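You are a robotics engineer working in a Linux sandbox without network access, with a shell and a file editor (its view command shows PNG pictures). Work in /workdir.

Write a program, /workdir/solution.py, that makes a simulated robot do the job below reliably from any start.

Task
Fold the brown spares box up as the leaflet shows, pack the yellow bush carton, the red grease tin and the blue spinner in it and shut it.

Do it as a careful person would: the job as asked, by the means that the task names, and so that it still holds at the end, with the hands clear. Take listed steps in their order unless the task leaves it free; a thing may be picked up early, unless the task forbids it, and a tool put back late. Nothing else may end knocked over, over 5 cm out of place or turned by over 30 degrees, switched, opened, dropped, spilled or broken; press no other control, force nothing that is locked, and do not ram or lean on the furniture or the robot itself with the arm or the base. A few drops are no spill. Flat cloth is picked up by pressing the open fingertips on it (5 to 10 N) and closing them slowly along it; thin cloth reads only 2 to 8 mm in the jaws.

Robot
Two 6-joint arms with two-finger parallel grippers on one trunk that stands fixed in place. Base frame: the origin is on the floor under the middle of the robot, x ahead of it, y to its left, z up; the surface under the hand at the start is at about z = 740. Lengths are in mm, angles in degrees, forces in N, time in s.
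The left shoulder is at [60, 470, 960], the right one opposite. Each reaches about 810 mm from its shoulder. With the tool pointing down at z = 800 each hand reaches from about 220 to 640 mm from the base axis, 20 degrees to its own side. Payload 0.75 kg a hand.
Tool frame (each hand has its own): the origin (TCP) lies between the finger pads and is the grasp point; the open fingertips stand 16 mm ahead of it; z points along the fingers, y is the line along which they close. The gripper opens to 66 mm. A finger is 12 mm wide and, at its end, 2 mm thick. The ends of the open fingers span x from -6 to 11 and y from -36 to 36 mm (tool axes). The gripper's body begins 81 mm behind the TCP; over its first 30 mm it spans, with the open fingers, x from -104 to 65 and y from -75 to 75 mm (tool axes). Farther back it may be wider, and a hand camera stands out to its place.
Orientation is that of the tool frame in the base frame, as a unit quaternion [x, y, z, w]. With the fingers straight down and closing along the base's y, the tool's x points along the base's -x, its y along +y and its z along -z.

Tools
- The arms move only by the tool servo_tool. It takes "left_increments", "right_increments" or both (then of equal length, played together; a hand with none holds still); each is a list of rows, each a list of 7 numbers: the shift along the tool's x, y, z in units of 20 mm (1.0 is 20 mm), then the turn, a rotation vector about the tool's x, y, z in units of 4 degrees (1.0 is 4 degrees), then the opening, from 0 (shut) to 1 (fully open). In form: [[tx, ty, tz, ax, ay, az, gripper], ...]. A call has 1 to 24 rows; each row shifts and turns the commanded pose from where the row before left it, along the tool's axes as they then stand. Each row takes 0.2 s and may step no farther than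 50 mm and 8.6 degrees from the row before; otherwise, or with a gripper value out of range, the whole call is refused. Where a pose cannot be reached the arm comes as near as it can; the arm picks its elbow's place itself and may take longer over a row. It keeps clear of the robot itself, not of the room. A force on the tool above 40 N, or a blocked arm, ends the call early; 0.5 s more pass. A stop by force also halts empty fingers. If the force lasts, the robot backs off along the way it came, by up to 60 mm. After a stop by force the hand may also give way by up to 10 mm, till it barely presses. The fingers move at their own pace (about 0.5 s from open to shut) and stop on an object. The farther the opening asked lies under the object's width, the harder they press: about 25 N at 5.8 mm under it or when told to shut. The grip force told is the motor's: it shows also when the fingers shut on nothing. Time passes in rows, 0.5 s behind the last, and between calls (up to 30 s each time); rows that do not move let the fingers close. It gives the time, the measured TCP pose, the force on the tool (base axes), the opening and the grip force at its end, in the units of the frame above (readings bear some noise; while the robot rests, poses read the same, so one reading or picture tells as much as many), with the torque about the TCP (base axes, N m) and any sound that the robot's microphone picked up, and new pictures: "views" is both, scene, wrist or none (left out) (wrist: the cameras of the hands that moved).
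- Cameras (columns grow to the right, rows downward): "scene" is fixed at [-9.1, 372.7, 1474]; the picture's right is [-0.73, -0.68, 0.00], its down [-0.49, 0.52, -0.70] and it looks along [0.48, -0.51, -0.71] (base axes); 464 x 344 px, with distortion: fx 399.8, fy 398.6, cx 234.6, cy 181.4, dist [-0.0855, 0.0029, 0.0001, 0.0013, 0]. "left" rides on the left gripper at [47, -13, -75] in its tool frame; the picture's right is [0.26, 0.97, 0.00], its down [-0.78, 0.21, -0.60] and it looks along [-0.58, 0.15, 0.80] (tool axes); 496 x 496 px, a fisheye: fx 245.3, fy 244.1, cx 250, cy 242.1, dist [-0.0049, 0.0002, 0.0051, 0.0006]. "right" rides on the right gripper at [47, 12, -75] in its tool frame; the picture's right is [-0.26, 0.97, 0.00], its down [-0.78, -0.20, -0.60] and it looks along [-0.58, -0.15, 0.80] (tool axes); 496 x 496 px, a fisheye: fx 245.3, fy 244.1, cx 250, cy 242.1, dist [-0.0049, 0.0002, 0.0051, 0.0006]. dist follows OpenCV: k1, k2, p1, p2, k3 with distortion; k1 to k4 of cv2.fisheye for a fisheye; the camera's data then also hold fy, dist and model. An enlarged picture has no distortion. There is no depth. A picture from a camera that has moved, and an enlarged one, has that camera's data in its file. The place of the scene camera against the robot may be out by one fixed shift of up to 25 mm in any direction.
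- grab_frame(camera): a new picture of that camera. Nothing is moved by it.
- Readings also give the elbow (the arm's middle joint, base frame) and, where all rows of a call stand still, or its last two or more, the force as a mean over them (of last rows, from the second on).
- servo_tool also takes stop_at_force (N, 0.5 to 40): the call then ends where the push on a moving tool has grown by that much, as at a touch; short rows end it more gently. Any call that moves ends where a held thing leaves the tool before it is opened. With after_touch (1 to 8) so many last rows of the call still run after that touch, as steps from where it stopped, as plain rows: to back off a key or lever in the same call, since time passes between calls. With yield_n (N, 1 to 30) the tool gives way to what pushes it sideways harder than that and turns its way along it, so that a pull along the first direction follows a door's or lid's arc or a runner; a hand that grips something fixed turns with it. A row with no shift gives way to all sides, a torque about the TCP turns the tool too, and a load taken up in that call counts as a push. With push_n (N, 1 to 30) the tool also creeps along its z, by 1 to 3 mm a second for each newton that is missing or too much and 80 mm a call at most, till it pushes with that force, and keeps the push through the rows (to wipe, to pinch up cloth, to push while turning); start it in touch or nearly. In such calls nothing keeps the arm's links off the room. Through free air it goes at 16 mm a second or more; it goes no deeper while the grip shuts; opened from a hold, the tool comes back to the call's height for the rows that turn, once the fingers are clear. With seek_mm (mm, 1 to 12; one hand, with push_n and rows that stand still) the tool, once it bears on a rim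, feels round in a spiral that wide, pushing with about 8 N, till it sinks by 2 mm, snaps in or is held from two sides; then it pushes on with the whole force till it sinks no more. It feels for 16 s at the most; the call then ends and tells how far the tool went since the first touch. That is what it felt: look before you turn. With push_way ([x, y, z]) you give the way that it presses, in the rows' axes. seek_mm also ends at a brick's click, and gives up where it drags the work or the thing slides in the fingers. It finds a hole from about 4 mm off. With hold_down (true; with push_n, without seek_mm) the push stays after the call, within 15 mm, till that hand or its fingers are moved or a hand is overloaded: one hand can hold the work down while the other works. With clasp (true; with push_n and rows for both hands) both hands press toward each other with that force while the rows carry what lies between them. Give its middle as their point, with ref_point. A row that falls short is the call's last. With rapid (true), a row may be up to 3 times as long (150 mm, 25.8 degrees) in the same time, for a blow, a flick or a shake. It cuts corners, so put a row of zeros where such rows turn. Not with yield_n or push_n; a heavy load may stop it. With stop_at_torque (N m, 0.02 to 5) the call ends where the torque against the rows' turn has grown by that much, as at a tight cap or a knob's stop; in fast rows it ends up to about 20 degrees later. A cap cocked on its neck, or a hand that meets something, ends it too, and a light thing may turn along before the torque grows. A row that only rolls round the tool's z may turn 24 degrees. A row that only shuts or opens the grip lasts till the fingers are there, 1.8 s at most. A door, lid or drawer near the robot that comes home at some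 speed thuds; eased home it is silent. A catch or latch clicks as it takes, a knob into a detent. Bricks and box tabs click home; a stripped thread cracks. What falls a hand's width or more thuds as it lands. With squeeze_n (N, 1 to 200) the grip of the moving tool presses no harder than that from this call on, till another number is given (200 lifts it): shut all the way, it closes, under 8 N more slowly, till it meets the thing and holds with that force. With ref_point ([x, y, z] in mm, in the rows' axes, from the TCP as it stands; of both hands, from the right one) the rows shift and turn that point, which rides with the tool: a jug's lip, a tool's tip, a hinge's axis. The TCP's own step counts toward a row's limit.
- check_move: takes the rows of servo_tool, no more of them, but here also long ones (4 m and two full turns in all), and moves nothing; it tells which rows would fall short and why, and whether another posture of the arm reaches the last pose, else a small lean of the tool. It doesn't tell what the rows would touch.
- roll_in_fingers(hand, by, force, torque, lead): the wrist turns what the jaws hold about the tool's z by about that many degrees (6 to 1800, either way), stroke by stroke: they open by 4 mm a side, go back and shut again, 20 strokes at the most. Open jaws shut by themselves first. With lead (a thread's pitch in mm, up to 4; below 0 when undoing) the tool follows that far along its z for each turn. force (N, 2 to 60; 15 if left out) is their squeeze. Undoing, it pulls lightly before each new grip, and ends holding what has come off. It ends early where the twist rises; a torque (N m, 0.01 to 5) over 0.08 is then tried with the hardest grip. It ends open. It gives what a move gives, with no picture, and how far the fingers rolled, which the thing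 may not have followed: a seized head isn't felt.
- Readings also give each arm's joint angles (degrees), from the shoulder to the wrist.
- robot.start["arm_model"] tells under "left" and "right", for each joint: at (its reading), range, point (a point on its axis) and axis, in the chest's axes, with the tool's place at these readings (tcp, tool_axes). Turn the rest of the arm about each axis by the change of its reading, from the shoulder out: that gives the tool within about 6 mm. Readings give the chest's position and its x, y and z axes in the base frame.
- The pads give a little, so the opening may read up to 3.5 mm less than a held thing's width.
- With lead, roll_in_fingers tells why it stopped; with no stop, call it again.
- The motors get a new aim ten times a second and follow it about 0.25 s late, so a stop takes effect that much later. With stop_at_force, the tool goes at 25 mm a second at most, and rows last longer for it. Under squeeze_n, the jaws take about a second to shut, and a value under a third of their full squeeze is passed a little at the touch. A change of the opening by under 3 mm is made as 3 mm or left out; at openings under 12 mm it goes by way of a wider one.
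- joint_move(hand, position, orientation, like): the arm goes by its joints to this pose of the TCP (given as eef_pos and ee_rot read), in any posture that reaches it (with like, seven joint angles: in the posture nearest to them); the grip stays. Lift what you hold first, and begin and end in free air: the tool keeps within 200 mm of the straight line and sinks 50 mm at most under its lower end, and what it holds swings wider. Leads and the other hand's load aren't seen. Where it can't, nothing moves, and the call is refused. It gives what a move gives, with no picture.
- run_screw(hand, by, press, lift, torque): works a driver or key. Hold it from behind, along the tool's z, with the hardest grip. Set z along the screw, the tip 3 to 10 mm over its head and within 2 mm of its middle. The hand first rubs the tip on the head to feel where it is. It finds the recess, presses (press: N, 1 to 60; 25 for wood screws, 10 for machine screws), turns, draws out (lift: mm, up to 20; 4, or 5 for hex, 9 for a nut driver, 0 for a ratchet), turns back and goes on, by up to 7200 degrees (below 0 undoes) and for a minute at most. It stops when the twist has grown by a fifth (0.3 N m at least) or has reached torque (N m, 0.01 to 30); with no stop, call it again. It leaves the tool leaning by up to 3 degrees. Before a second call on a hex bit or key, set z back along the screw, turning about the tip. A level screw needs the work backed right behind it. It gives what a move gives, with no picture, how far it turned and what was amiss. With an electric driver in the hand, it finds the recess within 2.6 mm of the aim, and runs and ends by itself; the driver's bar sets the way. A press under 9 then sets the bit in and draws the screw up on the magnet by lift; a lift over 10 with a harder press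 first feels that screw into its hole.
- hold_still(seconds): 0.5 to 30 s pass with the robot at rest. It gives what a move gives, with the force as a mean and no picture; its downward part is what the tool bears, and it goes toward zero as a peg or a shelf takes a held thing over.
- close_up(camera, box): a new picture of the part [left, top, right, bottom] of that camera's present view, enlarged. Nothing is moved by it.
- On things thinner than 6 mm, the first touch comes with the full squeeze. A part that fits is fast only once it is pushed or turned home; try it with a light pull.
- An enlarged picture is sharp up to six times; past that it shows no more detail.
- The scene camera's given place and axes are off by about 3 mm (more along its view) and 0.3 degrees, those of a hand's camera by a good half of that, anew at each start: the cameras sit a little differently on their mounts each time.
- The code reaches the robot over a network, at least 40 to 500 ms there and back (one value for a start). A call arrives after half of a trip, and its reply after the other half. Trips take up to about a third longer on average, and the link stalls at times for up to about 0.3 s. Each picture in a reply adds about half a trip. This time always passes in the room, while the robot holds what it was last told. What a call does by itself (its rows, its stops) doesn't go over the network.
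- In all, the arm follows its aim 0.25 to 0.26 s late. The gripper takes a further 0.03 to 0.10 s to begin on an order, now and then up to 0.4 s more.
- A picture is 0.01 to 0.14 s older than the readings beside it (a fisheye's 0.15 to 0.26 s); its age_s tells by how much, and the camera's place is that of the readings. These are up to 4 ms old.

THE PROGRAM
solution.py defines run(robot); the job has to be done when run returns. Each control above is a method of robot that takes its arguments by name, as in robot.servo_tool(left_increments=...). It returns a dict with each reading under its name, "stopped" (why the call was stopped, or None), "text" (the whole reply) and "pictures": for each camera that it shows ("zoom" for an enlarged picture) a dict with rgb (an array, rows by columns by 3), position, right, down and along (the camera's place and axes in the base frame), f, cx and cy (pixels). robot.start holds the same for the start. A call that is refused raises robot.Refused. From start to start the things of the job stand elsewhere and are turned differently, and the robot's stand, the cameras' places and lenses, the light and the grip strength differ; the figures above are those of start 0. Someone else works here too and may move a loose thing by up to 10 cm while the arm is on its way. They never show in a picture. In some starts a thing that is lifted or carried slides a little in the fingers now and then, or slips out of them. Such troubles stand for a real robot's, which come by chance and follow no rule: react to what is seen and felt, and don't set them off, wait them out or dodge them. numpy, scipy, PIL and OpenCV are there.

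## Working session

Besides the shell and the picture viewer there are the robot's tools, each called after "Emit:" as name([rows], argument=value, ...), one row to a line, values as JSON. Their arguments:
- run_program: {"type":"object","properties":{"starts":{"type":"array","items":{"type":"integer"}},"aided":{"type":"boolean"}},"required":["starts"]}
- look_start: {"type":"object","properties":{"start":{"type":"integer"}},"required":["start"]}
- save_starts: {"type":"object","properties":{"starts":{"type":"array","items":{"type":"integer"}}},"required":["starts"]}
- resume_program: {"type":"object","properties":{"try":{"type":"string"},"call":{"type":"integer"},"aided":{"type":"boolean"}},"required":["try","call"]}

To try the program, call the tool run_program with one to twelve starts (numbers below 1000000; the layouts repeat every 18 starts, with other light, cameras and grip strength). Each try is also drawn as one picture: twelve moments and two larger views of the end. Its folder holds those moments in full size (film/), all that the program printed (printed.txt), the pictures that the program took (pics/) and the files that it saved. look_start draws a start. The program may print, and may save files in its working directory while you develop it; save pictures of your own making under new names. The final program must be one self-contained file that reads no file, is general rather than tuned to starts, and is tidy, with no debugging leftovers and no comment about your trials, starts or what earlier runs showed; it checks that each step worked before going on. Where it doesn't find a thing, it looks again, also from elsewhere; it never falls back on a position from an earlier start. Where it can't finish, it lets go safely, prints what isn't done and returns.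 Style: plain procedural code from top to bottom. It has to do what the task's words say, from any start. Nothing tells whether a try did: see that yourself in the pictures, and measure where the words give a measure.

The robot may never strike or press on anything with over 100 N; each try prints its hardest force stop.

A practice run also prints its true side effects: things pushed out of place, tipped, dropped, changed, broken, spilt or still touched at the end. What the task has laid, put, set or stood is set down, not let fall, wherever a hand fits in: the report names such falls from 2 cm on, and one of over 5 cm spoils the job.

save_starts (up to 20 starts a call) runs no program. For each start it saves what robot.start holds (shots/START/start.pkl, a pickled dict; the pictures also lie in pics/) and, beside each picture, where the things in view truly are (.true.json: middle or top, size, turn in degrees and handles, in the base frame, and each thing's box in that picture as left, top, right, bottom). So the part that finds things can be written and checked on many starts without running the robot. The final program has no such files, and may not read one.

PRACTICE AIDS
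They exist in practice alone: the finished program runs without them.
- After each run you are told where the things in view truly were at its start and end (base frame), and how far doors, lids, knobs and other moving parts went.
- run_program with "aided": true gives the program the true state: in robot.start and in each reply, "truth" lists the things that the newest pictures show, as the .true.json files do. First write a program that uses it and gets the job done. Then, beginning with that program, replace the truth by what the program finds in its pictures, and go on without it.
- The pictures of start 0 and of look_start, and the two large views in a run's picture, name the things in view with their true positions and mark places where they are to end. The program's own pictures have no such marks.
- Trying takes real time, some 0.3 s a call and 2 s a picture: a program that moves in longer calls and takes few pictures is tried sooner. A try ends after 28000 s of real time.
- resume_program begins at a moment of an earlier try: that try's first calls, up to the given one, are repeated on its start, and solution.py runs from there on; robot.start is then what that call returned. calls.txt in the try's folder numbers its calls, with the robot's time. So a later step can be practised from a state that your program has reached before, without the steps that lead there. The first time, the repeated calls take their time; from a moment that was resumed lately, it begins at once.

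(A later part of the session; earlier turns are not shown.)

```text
truly, at the end (base frame, mm): brown spares box middle [396.0, 18.0, 749.0], turned 179.0 degrees; yellow bush carton middle [367.0, 39.0, 761.0], turned 89.0 degrees; brown spares box inside top [396.0, 16.0, 751.0], turned 179.0 degrees; red grease tin middle [369.0, -16.0, 761.0], turned -29.0 degrees; blue spinner middle [424.0, 13.0, 761.0], turned -78.0 degrees; brown spares box lid flap middle [393.0, -175.0, 937.0], turned to 78.0 degrees (shut 90.0, open 0.0); purple plug middle [493.0, 291.0, 746.0], turned 90.0 degrees; brown spares box lid middle [393.0, -149.0, 853.0], turned to 18.8 degrees (shut 90.0, open 0.0); white plug middle [493.0, 375.0, 746.0], turned 90.0 degrees; brown spares box right lid wing middle [318.0, -132.0, 866.0], turned to 93.0 degrees (shut 90.0, open 0.0); brown spares box wall top middle [398.0, 102.0, 801.0], turned to 88.1 degrees (shut 90.0, open 0.0); brown spares box right front ear middle [345.0, 102.0, 775.0], turned to 89.6 degrees (shut 90.0, open 0.0); brown spares box front wall middle [398.0, 105.0, 775.0], turned to 89.4 degrees (shut 90.0, open 0.0); brown spares box inner wall middle [398.0, 98.0, 776.0], turned to 91.1 degrees (shut 90.0, open 0.0); brown spares box left lid wing middle [475.0, -135.0, 866.0], turned to 76.1 degrees (shut 90.0, open 0.0); brown spares box left front ear middle [450.0, 101.0, 776.0], turned to 89.6 degrees (shut 90.0, open 0.0)
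truly, parts that move: brown spares box inner wall turns from 90 (shut) to 0 (open) degrees: 0 at the start, 0 to 110.7 on the way, 91.1 at the end; brown spares box right side turns from 90 (shut) to 0 (open) degrees: -0 at the start, -0 to 143.6 on the way, 89.2 at the end; brown spares box wall top turns from 90 (shut) to 0 (open) degrees: -0 at the start, -0 to 97.5 on the way, 88.1 at the end; brown spares box right front ear turns from 90 (shut) to 0 (open) degrees: -0 at the start, -20.7 to 148.8 on the way, 89.6 at the end; brown spares box right back ear turns from 90 (shut) to 0 (open) degrees: 0 at the start, -20.6 to 149.4 on the way, 89.1 at the end; brown spares box front wall turns from 90 (shut) to 0 (open) degrees: -0 at the start, -0 to 91.4 on the way, 89.4 at the end; brown spares box back wall turns from 90 (shut) to 0 (open) degrees: -0 at the start, -1.7 to 91.1 on the way, 40.6 at the end; brown spares box left side turns from 90 (shut) to 0 (open) degrees: -0 at the start, -0 to 140.1 on the way, 89 at the end
While clearing the board: a thing slipped out of the fingers.
While shutting the lid: the lid caught on something.
While shutting the lid: the lid caught on something.
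While shutting the lid: the lid caught on something.
While shutting the lid: the lid caught on something.
Not done: shutting the lid, moving the hands clear.

start 206: the program ran to its end; ended at 1330 s after 826 calls; force stops 0; side effects: none; picture: runs/101_start206/film.png
truly, at the start (base frame, mm): brown spares box middle [432.0, -125.0, 749.0], turned -177.0 degrees; yellow bush carton middle [617.0, 204.0, 758.0], turned -54.0 degrees; brown spares box inside top [432.0, -126.0, 751.0], turned -177.0 degrees; red grease tin middle [352.0, 255.0, 755.0], turned -31.0 degrees; blue spinner middle [336.0, 170.0, 758.0], turned -18.0 degrees; brown spares box right side middle [325.0, -131.0, 749.0], turned to -0.0 degrees (shut 90.0, open 0.0); brown spares box right front ear middle [319.0, -18.0, 749.0], turned to -0.0 degrees (shut 90.0, open 0.0); brown spares box front wall middle [426.0, -12.0, 749.0], turned to -0.0 degrees (shut 90.0, open 0.0); brown spares box right back ear middle [332.0, -242.0, 749.0], turned to 0.0 degrees (shut 90.0, open 0.0); black work board middle [455.0, -150.0, 744.0], turned -91.0 degrees; brown spares box wall top middle [424.0, 16.0, 749.0], turned to 0.0 degrees (shut 90.0, open 0.0); brown spares box back wall middle [439.0, -237.0, 749.0], turned to -0.0 degrees (shut 90.0, open 0.0); brown spares box inner wall middle [423.0, 45.0, 749.0], turned to 0.0 degrees (shut 90.0, open 0.0); brown spares box left side middle [539.0, -118.0, 749.0], turned to -0.0 degrees (shut 90.0, open 0.0); brown spares box left front ear middle [533.0, -6.0, 749.0], turned to -0.0 degrees (shut 90.0, open 0.0); brown spares box left back ear middle [545.0, -230.0, 749.0], turned to 0.0 degrees (shut 90.0, open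 0.0)
truly, at the end (base frame, mm): brown spares box middle [383.0, -7.0, 749.0], turned 177.0 degrees; yellow bush carton middle [355.0, 19.0, 761.0], turned 87.0 degrees; brown spares box inside top [383.0, -8.0, 751.0], turned 177.0 degrees; red grease tin middle [357.0, -42.0, 761.0], turned -36.0 degrees; blue spinner middle [411.0, -11.0, 761.0], turned -20.0 degrees; brown spares box wall top middle [387.0, 77.0, 801.0], turned to 86.1 degrees (shut 90.0, open 0.0); brown spares box right front ear middle [334.0, 79.0, 775.0], turned to 89.6 degrees (shut 90.0, open 0.0); purple plug middle [543.0, 341.0, 746.0], turned 90.0 degrees; brown spares box front wall middle [387.0, 80.0, 775.0], turned to 89.5 degrees (shut 90.0, open 0.0); red plug middle [543.0, 383.0, 746.0], turned 90.0 degrees; brown spares box lid flap middle [386.0, 69.0, 783.0], turned to 89.0 degrees (shut 90.0, open 0.0); brown spares box inner wall middle [386.0, 73.0, 776.0], turned to 93.0 degrees (shut 90.0, open 0.0); white plug middle [543.0, 425.0, 746.0], turned 90.0 degrees; brown spares box lid middle [382.0, -13.0, 802.0], turned to 90.7 degrees (shut 90.0, open 0.0); brown spares box right lid wing middle [306.0, -6.0, 782.0], turned to 92.3 degrees (shut 90.0, open 0.0); brown spares box right side middle [301.0, -3.0, 775.0], turned to 89.1 degrees (shut 90.0, open 0.0)
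truly, parts that move: brown spares box right side turns from 90 (shut) to 0 (open) degrees: -0 at the start, -0 to 146.6 on the way, 89.1 at the end; brown spares box right front ear turns from 90 (shut) to 0 (open) degrees: -0 at the start, -27.9 to 149 on the way, 89.6 at the end; brown spares box front wall turns from 90 (shut) to 0 (open) degrees: -0 at the start, -0 to 90.5 on the way, 89.5 at the end; brown spares box right back ear turns from 90 (shut) to 0 (open) degrees: 0 at the start, -27.9 to 149 on the way, 89.5 at the end; brown spares box wall top turns from 90 (shut) to 0 (open) degrees: 0 at the start, 0 to 97.5 on the way, 86.1 at the end; brown spares box back wall turns from 90 (shut) to 0 (open) degrees: -0 at the start, -1.7 to 88.3 on the way, 88.2 at the end; brown spares box inner wall turns from 90 (shut) to 0 (open) degrees: 0 at the start, 0 to 108.8 on the way, 93 at the end; brown spares box left side turns from 90 (shut) to 0 (open) degrees: -0 at the start, -0 to 143.5 on the way, 91.4 at the end
The box is folded, packed and shut.

start 207: the program ran to its end; ended at 1507 s after 810 calls; force stops 0; side effects: none; picture: runs/101_start207/film.png
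truly, at the start (base frame, mm): brown spares box middle [445.0, -80.0, 749.0], turned -179.0 degrees; yellow bush carton middle [550.0, 176.0, 758.0], turned -97.0 degrees; brown spares box inside top [445.0, -81.0, 751.0], turned -179.0 degrees; red grease tin middle [492.0, 177.0, 758.0], turned -4.0 degrees; blue spinner middle [298.0, 150.0, 758.0], turned -31.0 degrees; brown spares box right side middle [337.0, -81.0, 749.0], turned to -0.0 degrees (shut 90.0, open 0.0); brown spares box right back ear middle [339.0, -193.0, 749.0], turned to 0.0 degrees (shut 90.0, open 0.0); brown spares box right front ear middle [336.0, 31.0, 749.0], turned to -0.0 degrees (shut 90.0, open 0.0); brown spares box inner wall middle [442.0, 90.0, 749.0], turned to 0.0 degrees (shut 90.0, open 0.0); black work board middle [445.0, -126.0, 744.0], turned -89.0 degrees; brown spares box back wall middle [446.0, -192.0, 749.0], turned to -0.0 degrees (shut 90.0, open 0.0); brown spares box front wall middle [443.0, 33.0, 749.0], turned to -0.0 degrees (shut 90.0, open 0.0); brown spares box wall top middle [442.0, 61.0, 749.0], turned to -0.0 degrees (shut 90.0, open 0.0); brown spares box right lid wing middle [351.0, -304.0, 749.0], turned to 0.0 degrees (shut 90.0, open 0.0); purple plug middle [543.0, 341.0, 746.0], turned 90.0 degrees; red plug middle [543.0, 383.0, 746.0], turned 90.0 degrees
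truly, at the end (base frame, mm): brown spares box middle [378.0, -5.0, 749.0], turned 176.0 degrees; yellow bush carton middle [350.0, 19.0, 761.0], turned -95.0 degrees; brown spares box inside top [378.0, -7.0, 751.0], turned 176.0 degrees; red grease tin middle [352.0, -39.0, 761.0], turned -64.0 degrees; blue spinner middle [405.0, -11.0, 761.0], turned -35.0 degrees; brown spares box wall top middle [384.0, 78.0, 800.0], turned to 91.0 degrees (shut 90.0, open 0.0); brown spares box right front ear middle [332.0, 82.0, 775.0], turned to 89.6 degrees (shut 90.0, open 0.0); brown spares box front wall middle [385.0, 82.0, 775.0], turned to 89.4 degrees (shut 90.0, open 0.0); purple plug middle [543.0, 341.0, 746.0], turned 90.0 degrees; brown spares box lid flap middle [384.0, 70.0, 784.0], turned to 88.4 degrees (shut 90.0, open 0.0); red plug middle [543.0, 383.0, 746.0], turned 90.0 degrees; brown spares box inner wall middle [384.0, 75.0, 775.0], turned to 88.2 degrees (shut 90.0, open 0.0); white plug middle [543.0, 425.0, 746.0], turned 90.0 degrees; brown spares box right lid wing middle [302.0, -3.0, 783.0], turned to 93.6 degrees (shut 90.0, open 0.0); brown spares box lid middle [377.0, -12.0, 803.0], turned to 91.1 degrees (shut 90.0, open 0.0); brown spares box right side middle [296.0, 1.0, 775.0], turned to 89.4 degrees (shut 90.0, open 0.0)
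truly, parts that move: brown spares box right side turns from 90 (shut) to 0 (open) degrees: -0 at the start, -0 to 146.4 on the way, 89.4 at the end; brown spares box right back ear turns from 90 (shut) to 0 (open) degrees: 0 at the start, -27.9 to 148.6 on the way, 89.4 at the end; brown spares box right front ear turns from 90 (shut) to 0 (open) degrees: -0 at the start, -27.9 to 149.3 on the way, 89.6 at the end; brown spares box inner wall turns from 90 (shut) to 0 (open) degrees: 0 at the start, 0 to 107.2 on the way, 88.2 at the end; brown spares box back wall turns from 90 (shut) to 0 (open) degrees: -0 at the start, -1.7 to 87.6 on the way, 87.4 at the end; brown spares box front wall turns from 90 (shut) to 0 (open) degrees: -0 at the start, -0 to 91.1 on the way, 89.4 at the end; brown spares box wall top turns from 90 (shut) to 0 (open) degrees: -0 at the start, -0 to 97.5 on the way, 91 at the end; brown spares box right lid wing turns from 90 (shut) to 0 (open) degrees: 0 at the start, 0 to 157.6 on the way, 93.6 at the end
The box is folded, packed and shut.

start 208: the program ran to its end; ended at 1464 s after 877 calls; force stops 0; side effects: none; picture: runs/101_start208/film.png
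truly, at the start (base frame, mm): brown spares box middle [352.0, -103.0, 749.0], turned 180.0 degrees; yellow bush carton middle [511.0, 118.0, 758.0], turned 90.0 degrees; brown spares box inside top [352.0, -105.0, 751.0], turned 180.0 degrees; red grease tin middle [347.0, 226.0, 758.0], turned 41.0 degrees; blue spinner middle [492.0, 247.0, 756.0], turned 11.0 degrees; black work board middle [352.0, -150.0, 744.0], turned -90.0 degrees; brown spares box right side middle [245.0, -103.0, 749.0], turned to -0.0 degrees (shut 90.0, open 0.0); brown spares box inner wall middle [352.0, 66.0, 749.0], turned to 0.0 degrees (shut 90.0, open 0.0); brown spares box back wall middle [352.0, -216.0, 749.0], turned to -0.0 degrees (shut 90.0, open 0.0); brown spares box wall top middle [352.0, 38.0, 749.0], turned to -0.0 degrees (shut 90.0, open 0.0); brown spares box front wall middle [352.0, 9.0, 749.0], turned to -0.0 degrees (shut 90.0, open 0.0); brown spares box right back ear middle [245.0, -215.0, 749.0], turned to 0.0 degrees (shut 90.0, open 0.0); brown spares box left side middle [459.0, -103.0, 749.0], turned to -0.0 degrees (shut 90.0, open 0.0); brown spares box right front ear middle [245.0, 9.0, 749.0], turned to -0.0 degrees (shut 90.0, open 0.0); purple plug middle [443.0, 341.0, 746.0], turned 90.0 degrees; brown spares box left back ear middle [459.0, -215.0, 749.0], turned to 0.0 degrees (shut 90.0, open 0.0)
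truly, at the end (base frame, mm): brown spares box middle [362.0, -7.0, 749.0], turned 178.0 degrees; yellow bush carton middle [334.0, 16.0, 761.0], turned 88.0 degrees; brown spares box inside top [362.0, -9.0, 751.0], turned 178.0 degrees; red grease tin middle [334.0, -47.0, 761.0], turned 39.0 degrees; blue spinner middle [388.0, -15.0, 761.0], turned 11.0 degrees; purple plug middle [443.0, 341.0, 746.0], turned 90.0 degrees; red plug middle [443.0, 383.0, 746.0], turned 90.0 degrees; white plug middle [443.0, 425.0, 746.0], turned 90.0 degrees; brown spares box wall top middle [364.0, 76.0, 801.0], turned to 85.7 degrees (shut 90.0, open 0.0); brown spares box right front ear middle [312.0, 77.0, 775.0], turned to 89.6 degrees (shut 90.0, open 0.0); brown spares box front wall middle [364.0, 79.0, 775.0], turned to 89.5 degrees (shut 90.0, open 0.0); brown spares box lid flap middle [364.0, 68.0, 783.0], turned to 88.3 degrees (shut 90.0, open 0.0); brown spares box inner wall middle [364.0, 72.0, 776.0], turned to 93.5 degrees (shut 90.0, open 0.0); purple lead middle [562.0, 340.0, 743.0]; red lead middle [562.0, 383.0, 743.0]; white lead middle [562.0, 425.0, 743.0]
truly, parts that move: brown spares box right side turns from 90 (shut) to 0 (open) degrees: -0 at the start, -0 to 146 on the way, 89.1 at the end; brown spares box inner wall turns from 90 (shut) to 0 (open) degrees: 0 at the start, 0 to 108.6 on the way, 93.5 at the end; brown spares box back wall turns from 90 (shut) to 0 (open) degrees: -0 at the start, -1.7 to 87.5 on the way, 87.5 at the end; brown spares box wall top turns from 90 (shut) to 0 (open) degrees: -0 at the start, -0 to 98.1 on the way, 85.7 at the end; brown spares box front wall turns from 90 (shut) to 0 (open) degrees: -0 at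 the start, -0 to 90.6 on the way, 89.5 at the end; brown spares box right back ear turns from 90 (shut) to 0 (open) degrees: 0 at the start, -27.5 to 149.5 on the way, 89.6 at the end; brown spares box left side turns from 90 (shut) to 0 (open) degrees: -0 at the start, -0 to 142.8 on the way, 90.6 at the end; brown spares box right front ear turns from 90 (shut) to 0 (open) degrees: -0 at the start, -27.5 to 148.5 on the way, 89.6 at the end
While clearing the board: a thing slipped out of the fingers.
While clearing the board: a thing slipped out of the fingers.
The box is folded, packed and shut.

start 209: the program ran to its end; ended at 1470 s after 799 calls; force stops 0; side effects: none; picture: runs/101_start209/film.png
truly, at the start (base frame, mm): brown spares box middle [402.0, -103.0, 749.0], turned -180.0 degrees; yellow bush carton middle [435.0, 186.0, 758.0], turned -17.0 degrees; brown spares box inside top [402.0, -105.0, 751.0], turned -180.0 degrees; red grease tin middle [329.0, 254.0, 755.0], turned -84.0 degrees; blue spinner middle [360.0, 171.0, 758.0], turned -111.0 degrees; brown spares box right side middle [295.0, -103.0, 749.0], turned to -0.0 degrees (shut 90.0, open 0.0); brown spares box inner wall middle [402.0, 66.0, 749.0], turned to 0.0 degrees (shut 90.0, open 0.0); black work board middle [402.0, -150.0, 744.0], turned -90.0 degrees; brown spares box right back ear middle [295.0, -215.0, 749.0], turned to 0.0 degrees (shut 90.0, open 0.0); brown spares box wall top middle [402.0, 38.0, 749.0], turned to 0.0 degrees (shut 90.0, open 0.0); brown spares box back wall middle [402.0, -216.0, 749.0], turned to -0.0 degrees (shut 90.0, open 0.0); brown spares box right front ear middle [295.0, 9.0, 749.0], turned to -0.0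 degrees (shut 90.0, open 0.0); purple plug middle [493.0, 341.0, 746.0], turned 90.0 degrees; brown spares box front wall middle [402.0, 9.0, 749.0], turned to -0.0 degrees (shut 90.0, open 0.0); brown spares box left side middle [509.0, -103.0, 749.0], turned to -0.0 degrees (shut 90.0, open 0.0); red plug middle [493.0, 383.0, 746.0], turned 90.0 degrees
truly, at the end (base frame, mm): brown spares box middle [385.0, 4.0, 749.0], turned 179.0 degrees; yellow bush carton middle [357.0, 26.0, 761.0], turned -92.0 degrees; brown spares box inside top [385.0, 2.0, 751.0], turned 179.0 degrees; red grease tin middle [358.0, -32.0, 761.0], turned -102.0 degrees; blue spinner middle [412.0, -5.0, 761.0], turned -109.0 degrees; purple plug middle [493.0, 341.0, 746.0], turned 90.0 degrees; red plug middle [493.0, 383.0, 746.0], turned 90.0 degrees; brown spares box wall top middle [387.0, 87.0, 801.0], turned to 90.2 degrees (shut 90.0, open 0.0); white plug middle [493.0, 425.0, 746.0], turned 90.0 degrees; brown spares box right front ear middle [334.0, 88.0, 775.0], turned to 89.6 degrees (shut 90.0, open 0.0); brown spares box front wall middle [387.0, 90.0, 775.0], turned to 89.4 degrees (shut 90.0, open 0.0); brown spares box lid flap middle [387.0, 79.0, 782.0], turned to 88.0 degrees (shut 90.0, open 0.0); black work board middle [402.0, -150.0, 744.0], turned -90.0 degrees; purple lead middle [612.0, 340.0, 743.0]; brown spares box lid middle [385.0, -4.0, 802.0], turned to 91.5 degrees (shut 90.0, open 0.0); brown spares box right lid wing middle [309.0, 2.0, 782.0], turned to 92.1 degrees (shut 90.0, open 0.0)
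truly, parts that move: brown spares box right side turns from 90 (shut) to 0 (open) degrees: -0 at the start, -0 to 147.4 on the way, 89.3 at the end; brown spares box inner wall turns from 90 (shut) to 0 (open) degrees: 0 at the start, 0 to 106.3 on the way, 89 at the end; brown spares box right back ear turns from 90 (shut) to 0 (open) degrees: 0 at the start, -30.6 to 148.8 on the way, 89.4 at the end; brown spares box wall top turns from 90 (shut) to 0 (open) degrees: 0 at the start, 0 to 97.4 on the way, 90.2 at the end; brown spares box back wall turns from 90 (shut) to 0 (open) degrees: -0 at the start, -1.6 to 88.1 on the way, 87.5 at the end; brown spares box right front ear turns from 90 (shut) to 0 (open) degrees: -0 at the start, -30.6 to 148.8 on the way, 89.6 at the end; brown spares box front wall turns from 90 (shut) to 0 (open) degrees: -0 at the start, -0 to 90.6 on the way, 89.4 at the end; brown spares box left side turns from 90 (shut) to 0 (open) degrees: -0 at the start, -0 to 142.4 on the way, 90.6 at the end
The box is folded, packed and shut.

start 210: the program ran to its end; ended at 1422 s after 829 calls; force stops 0; side effects: none; picture: runs/101_start210/film.png
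truly, at the start (base frame, mm): brown spares box middle [365.0, -147.0, 749.0], turned 179.0 degrees; yellow bush carton middle [513.0, 110.0, 758.0], turned 100.0 degrees; brown spares box inside top [365.0, -149.0, 751.0], turned 179.0 degrees; red grease tin middle [408.0, 173.0, 758.0], turned -112.0 degrees; blue spinner middle [311.0, 127.0, 758.0], turned -105.0 degrees; black work board middle [364.0, -194.0, 744.0], turned -91.0 degrees; brown spares box back wall middle [364.0, -259.0, 749.0], turned to -0.0 degrees (shut 90.0, open 0.0); brown spares box left side middle [472.0, -148.0, 749.0], turned to -0.0 degrees (shut 90.0, open 0.0); brown spares box right side middle [257.0, -146.0, 749.0], turned to -0.0 degrees (shut 90.0, open 0.0); brown spares box left back ear middle [471.0, -260.0, 749.0], turned to 0.0 degrees (shut 90.0, open 0.0); brown spares box right back ear middle [257.0, -258.0, 749.0], turned to 0.0 degrees (shut 90.0, open 0.0); brown spares box front wall middle [366.0, -35.0, 749.0], turned to -0.0 degrees (shut 90.0, open 0.0); brown spares box lid middle [363.0, -366.0, 749.0], turned to 0.0 degrees (shut 90.0, open 0.0); brown spares box wall top middle [366.0, -6.0, 749.0], turned to -0.0 degrees (shut 90.0, open 0.0); brown spares box left front ear middle [473.0, -35.0, 749.0], turned to -0.0 degrees (shut 90.0, open 0.0); brown spares box right front ear middle [259.0, -33.0, 749.0], turned to -0.0 degrees (shut 90.0, open 0.0)
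truly, at the end (base frame, mm): brown spares box middle [373.0, -6.0, 749.0], turned 179.0 degrees; yellow bush carton middle [345.0, 15.0, 761.0], turned -91.0 degrees; brown spares box inside top [372.0, -8.0, 751.0], turned 179.0 degrees; red grease tin middle [346.0, -42.0, 761.0], turned -112.0 degrees; blue spinner middle [400.0, -10.0, 761.0], turned -104.0 degrees; red plug middle [443.0, 333.0, 746.0], turned 90.0 degrees; purple plug middle [443.0, 291.0, 746.0], turned 90.0 degrees; white plug middle [443.0, 375.0, 746.0], turned 90.0 degrees; brown spares box wall top middle [374.0, 77.0, 801.0], turned to 85.7 degrees (shut 90.0, open 0.0); brown spares box right front ear middle [322.0, 78.0, 775.0], turned to 89.6 degrees (shut 90.0, open 0.0); brown spares box front wall middle [375.0, 81.0, 775.0], turned to 89.5 degrees (shut 90.0, open 0.0); brown spares box lid flap middle [374.0, 69.0, 784.0], turned to 88.5 degrees (shut 90.0, open 0.0); brown spares box inner wall middle [374.0, 74.0, 776.0], turned to 93.4 degrees (shut 90.0, open 0.0); red lead middle [562.0, 333.0, 743.0]; purple lead middle [562.0, 290.0, 743.0]; white lead middle [562.0, 375.0, 743.0]
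truly, parts that move: brown spares box back wall turns from 90 (shut) to 0 (open) degrees: -0 at the start, -1.7 to 88.4 on the way, 87.5 at the end; brown spares box left side turns from 90 (shut) to 0 (open) degrees: -0 at the start, -0 to 139.6 on the way, 91.2 at the end; brown spares box right side turns from 90 (shut) to 0 (open) degrees: -0 at the start, -0 to 146.5 on the way, 89.1 at the end; brown spares box left back ear turns from 90 (shut) to 0 (open) degrees: 0 at the start, -10.4 to 150.2 on the way, 89.5 at the end; brown spares box right back ear turns from 90 (shut) to 0 (open) degrees: 0 at the start, -27.9 to 148.5 on the way, 89.4 at the end; brown spares box front wall turns from 90 (shut) to 0 (open) degrees: -0 at the start, -0 to 90.9 on the way, 89.5 at the end; brown spares box lid turns from 90 (shut) to 0 (open) degrees: 0 at the start, -2.1 to 91 on the way, 91 at the end; brown spares box wall top turns from 90 (shut) to 0 (open) degrees: -0 at the start, -0 to 97.5 on the way, 85.7 at the end
The box is folded, packed and shut.

start 211: the program ran to its end; ended at 1796 s after 1122 calls; force stops 0; side effects: none; picture: runs/101_start211/film.png
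truly, at the start (base frame, mm): brown spares box middle [417.0, -46.0, 749.0], turned 179.0 degrees; yellow bush carton middle [491.0, 203.0, 758.0], turned 45.0 degrees; brown spares box inside top [417.0, -48.0, 751.0], turned 179.0 degrees; red grease tin middle [307.0, 148.0, 758.0], turned -29.0 degrees; blue spinner middle [351.0, 270.0, 758.0], turned -152.0 degrees; brown spares box right side middle [310.0, -44.0, 749.0], turned to -0.0 degrees (shut 90.0, open 0.0); brown spares box right back ear middle [308.0, -155.0, 749.0], turned to 0.0 degrees (shut 90.0, open 0.0); brown spares box inner wall middle [420.0, 124.0, 749.0], turned to 0.0 degrees (shut 90.0, open 0.0); brown spares box wall top middle [420.0, 95.0, 749.0], turned to -0.0 degrees (shut 90.0, open 0.0); black work board middle [416.0, -93.0, 744.0], turned -91.0 degrees; brown spares box back wall middle [415.0, -158.0, 749.0], turned to -0.0 degrees (shut 90.0, open 0.0); brown spares box right front ear middle [312.0, 69.0, 749.0], turned to -0.0 degrees (shut 90.0, open 0.0); brown spares box front wall middle [419.0, 66.0, 749.0], turned to -0.0 degrees (shut 90.0, open 0.0); brown spares box right lid wing middle [316.0, -266.0, 749.0], turned to 0.0 degrees (shut 90.0, open 0.0); brown spares box lid middle [412.0, -265.0, 749.0], turned to 0.0 degrees (shut 90.0, open 0.0); purple plug middle [493.0, 391.0, 746.0], turned 90.0 degrees
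truly, at the end (base frame, mm): brown spares box middle [390.0, 4.0, 749.0], turned 178.0 degrees; yellow bush carton middle [331.0, 426.0, 750.0], turned -89.0 degrees; brown spares box inside top [390.0, 2.0, 751.0], turned 178.0 degrees; red grease tin middle [330.0, 467.0, 761.0], turned 131.0 degrees; blue spinner middle [415.0, 1.0, 761.0], turned -163.0 degrees; brown spares box lid flap middle [381.0, -239.0, 903.0], turned to 78.0 degrees (shut 90.0, open 0.0); brown spares box right lid wing middle [307.0, -173.0, 850.0], turned to 93.1 degrees (shut 90.0, open 0.0); brown spares box lid middle [383.0, -186.0, 833.0], turned to -0.1 degrees (shut 90.0, open 0.0); brown spares box left lid wing middle [459.0, -179.0, 850.0], turned to 91.1 degrees (shut 90.0, open 0.0); purple plug middle [493.0, 391.0, 746.0], turned 90.0 degrees; brown spares box wall top middle [393.0, 88.0, 800.0], turned to 94.3 degrees (shut 90.0, open 0.0); red plug middle [493.0, 433.0, 746.0], turned 90.0 degrees; brown spares box right front ear middle [341.0, 89.0, 775.0], turned to 89.6 degrees (shut 90.0, open 0.0); brown spares box front wall middle [393.0, 91.0, 775.0], turned to 89.5 degrees (shut 90.0, open 0.0); brown spares box inner wall middle [393.0, 84.0, 775.0], turned to 84.9 degrees (shut 90.0, open 0.0); white plug middle [493.0, 475.0, 746.0], turned 90.0 degrees
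truly, parts that move: brown spares box right side turns from 90 (shut) to 0 (open) degrees: -0 at the start, -0 to 144.3 on the way, 89.8 at the end; brown spares box right back ear turns from 90 (shut) to 0 (open) degrees: 0 at the start, -22.7 to 149 on the way, 88.9 at the end; brown spares box inner wall turns from 90 (shut) to 0 (open) degrees: 0 at the start, 0 to 108.4 on the way, 84.9 at the end; brown spares box wall top turns from 90 (shut) to 0 (open) degrees: -0 at the start, -0 to 97.5 on the way, 94.3 at the end; brown spares box back wall turns from 90 (shut) to 0 (open) degrees: -0 at the start, -1.8 to 88.3 on the way, 39 at the end; brown spares box right front ear turns from 90 (shut) to 0 (open) degrees: -0 at the start, -22.8 to 148.2 on the way, 89.6 at the end; brown spares box front wall turns from 90 (shut) to 0 (open) degrees: -0 at the start, -0 to 91.6 on the way, 89.5 at the end; brown spares box right lid wing turns from 90 (shut) to 0 (open) degrees: 0 at the start, 0 to 156.1 on the way, 93.1 at the end
While packing the three things: a thing slipped out of the fingers.
While packing the three things: the red grease tin could not be found.
While packing the three things: the red grease tin could not be found.
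While packing the three things: the red grease tin could not be picked up.
While packing the three things: the red grease tin could not be found.
While packing the three things: the red grease tin could not be found.
Not done: packing the three things, shutting the lid, moving the hands clear.
```

```bash
cd /workdir; ls runs/101_start205 runs/101_start211; ls runs/101_start205/pics | wc -l; ls runs/101_start205/pics | tail -30 | tr '\n' ' '; echo; ls runs/101_start211/pics | grep png | tail -60 | tr '\n' ' '; stat -c '%y %n' runs/101_start2*/film.png | cut -c12-19,36-
```

```text
runs/101_start205:
calls.txt
film
film.png
pics
printed.txt
solution.py

runs/101_start211:
calls.txt
film
film.png
pics
printed.txt
solution.py
200
834_left.json 834_left.png 838_left.json 838_left.png 841_left.json 841_left.png 846_left.json 846_left.png 850_left.json 850_left.png 872_left.json 872_left.png 876_left.json 876_left.png 879_left.json 879_left.png 891_right.json 891_right.png 912_left.json 912_left.png 924_right.json 924_right.png 943_left.json 943_left.png 956_right.json 956_right.png 975_left.json 975_left.png 986_right.json 986_right.png 
791_left.png 794_left.png 797_left.png 800_left.png 804_left.png 807_left.png 819_left.png 823_left.png 826_left.png 830_left.png 835_left.png 838_left.png 841_left.png 844_left.png 847_left.png 850_left.png 854_left.png 857_left.png 860_left.png 863_left.png 875_left.png 879_left.png 882_left.png 886_left.png 891_left.png 894_left.png 897_left.png 900_left.png 903_left.png 907_left.png 910_left.png 913_left.png 916_left.png 919_left.png 922_left.png 925_left.png 928_left.png 931_left.png 934_left.png 937_left.png 940_left.png 943_left.png 946_left.png 949_left.png 952_left.png 955_left.png 959_left.png 962_left.png 965_left.png 968_left.png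 971_left.png 974_left.png 977_left.png 980_left.png 983_left.png 986_left.png 989_left.png 992_left.png 995_left.png 998_left.png 00:00:00 runs/101_start200/film.png
00:00:00 runs/101_start201/film.png
00:00:00 runs/101_start202/film.png
00:00:00 runs/101_start203/film.png
00:00:00 runs/101_start204/film.png
00:00:00 runs/101_start205/film.png
00:00:00 runs/101_start206/film.png
00:00:00 runs/101_start207/film.png
00:00:00 runs/101_start208/film.png
00:00:00 runs/101_start209/film.png
00:00:00 runs/101_start210/film.png
00:00:00 runs/101_start211/film.png
```

View /workdir/runs/101_start211/film.png

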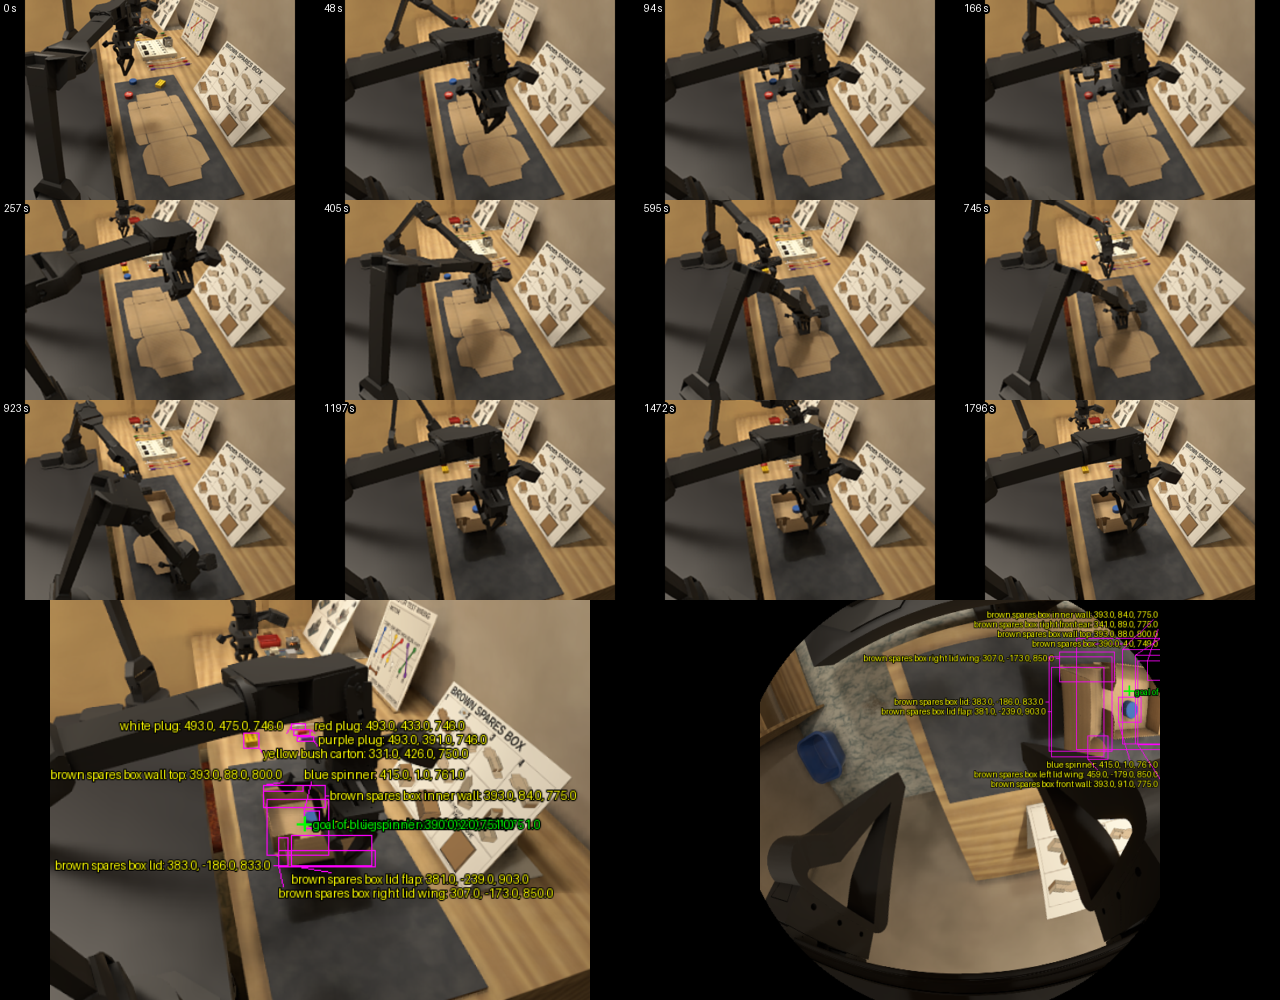

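```bash
cd /workdir; ls; wc -l src/*; cat src/f_run.py
```

```text
__pycache__
build.sh
dev.py
ed.py
fake.py
fr.sh
hack.py
hack_crack.py
hack_faults.py
harness.py
last.sh
m0.png
m1.png
old
p1.py
p2.py
pics
rect.png
rep.sh
runs
same.py
setrun.sh
shots
sol.py
solution.py
solv.py
src
start0
sv.py
tb.py
tbo.py
tc.py
tc2.py
tc3.py
tc4.py
te.py
tf.py
ti.py
tile.py
tm.py
tp.py
tv1.py
tv2.py
tv3.py
tv4.py
tv5.py
tv6.py
tv7.py
tv8.out
tv8.py
tv9.py
tvs.py
tw.py
tw2.py
tz.py
v.png
v1.png
v2.png
variants.py
wrap.py
  437 src/a_motion.py
  338 src/b_vision.py
  204 src/c_look.py
  347 src/d_things.py
  543 src/e_fold.py
   70 src/f_run.py
 1939 total
# ---------------------------------------------------------------- the job

def let_go():
    """Frees both hands from whatever they hold or press on, and takes them to their resting places."""
    carried, ARM['left']['carries'] = ARM['left']['carries'], None
    if carried and gap('left') > 25:
        put_down()
    for hand in HANDS:
        to(hand, load=0 * Z)
        grip(hand, min(gap(hand) + 14, OPEN))
        position, axes = tip(hand, ROOM)
        position = position - 45 * axes[:, 2]
        along(hand, [(position,), (vec(*position[:2], max(position[2], REST_POSE[hand][0][2] - 60)),)], frame=ROOM)
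        rest(hand)


def withdraw():
    for hand in HANDS:
        rest(hand)


STEPS = [('finding the blank', get_bearings),
         ('clearing the board', clear_the_board),
         ('bringing the blank within reach', place_blank),
         ('folding the sides', fold_sides),
         ('folding the front ears', fold_front_ears),
         ('folding the front wall', fold_front),
         ('folding the back ears', fold_back_ears),
         ('folding the back wall', fold_back),
         ('folding the wings and the tuck flap', fold_lid_flaps),
         ('packing the three things', pack_things),
         ('shutting the lid', shut_lid),
         ('moving the hands clear', withdraw)]


def begin(robot):
    LINK.update(robot=robot, reply=robot.start, clicks=0)
    BOX.update({'frame': flat_pose(420, -150, 0, FLOOR), 'angles': dict.fromkeys(PANELS, 0.0), 'expected': {},
                'lid is up': False, 'board': None})
    for store in (SIGHTS, TOUCHES, PLACES, SEEN, PARKED):
        store.clear()
    for hand in HANDS:
        ARM[hand] = {'command': reading(hand), 'anchored': False, 'opening': OPEN, 'load': np.zeros(6), 'carries': None,
                     'errors': np.zeros(len(ERROR_SPREAD))}


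def attempt(words, step):
    """Does a step, and again if it goes wrong. Tells whether it worked."""
    for _ in range(6 if step in (clear_the_board, pack_things) else 4):
        try:
            step()
            return True
        except (Trouble, LINK['robot'].Refused) as trouble:
            print(f'While {words}: {trouble}.')
        for _ in range(3):
            try:
                let_go()
                break
            except (Trouble, LINK['robot'].Refused) as trouble:
                print(f'While letting go: {trouble}.')
    return False


def run(robot):
    begin(robot)
    for index, (words, step) in enumerate(STEPS):
        if not attempt(words, step):
            print('Not done: ' + ', '.join(words for words, _ in STEPS[index:]) + '.')
            return
    print('The box is folded, packed and shut.')
```

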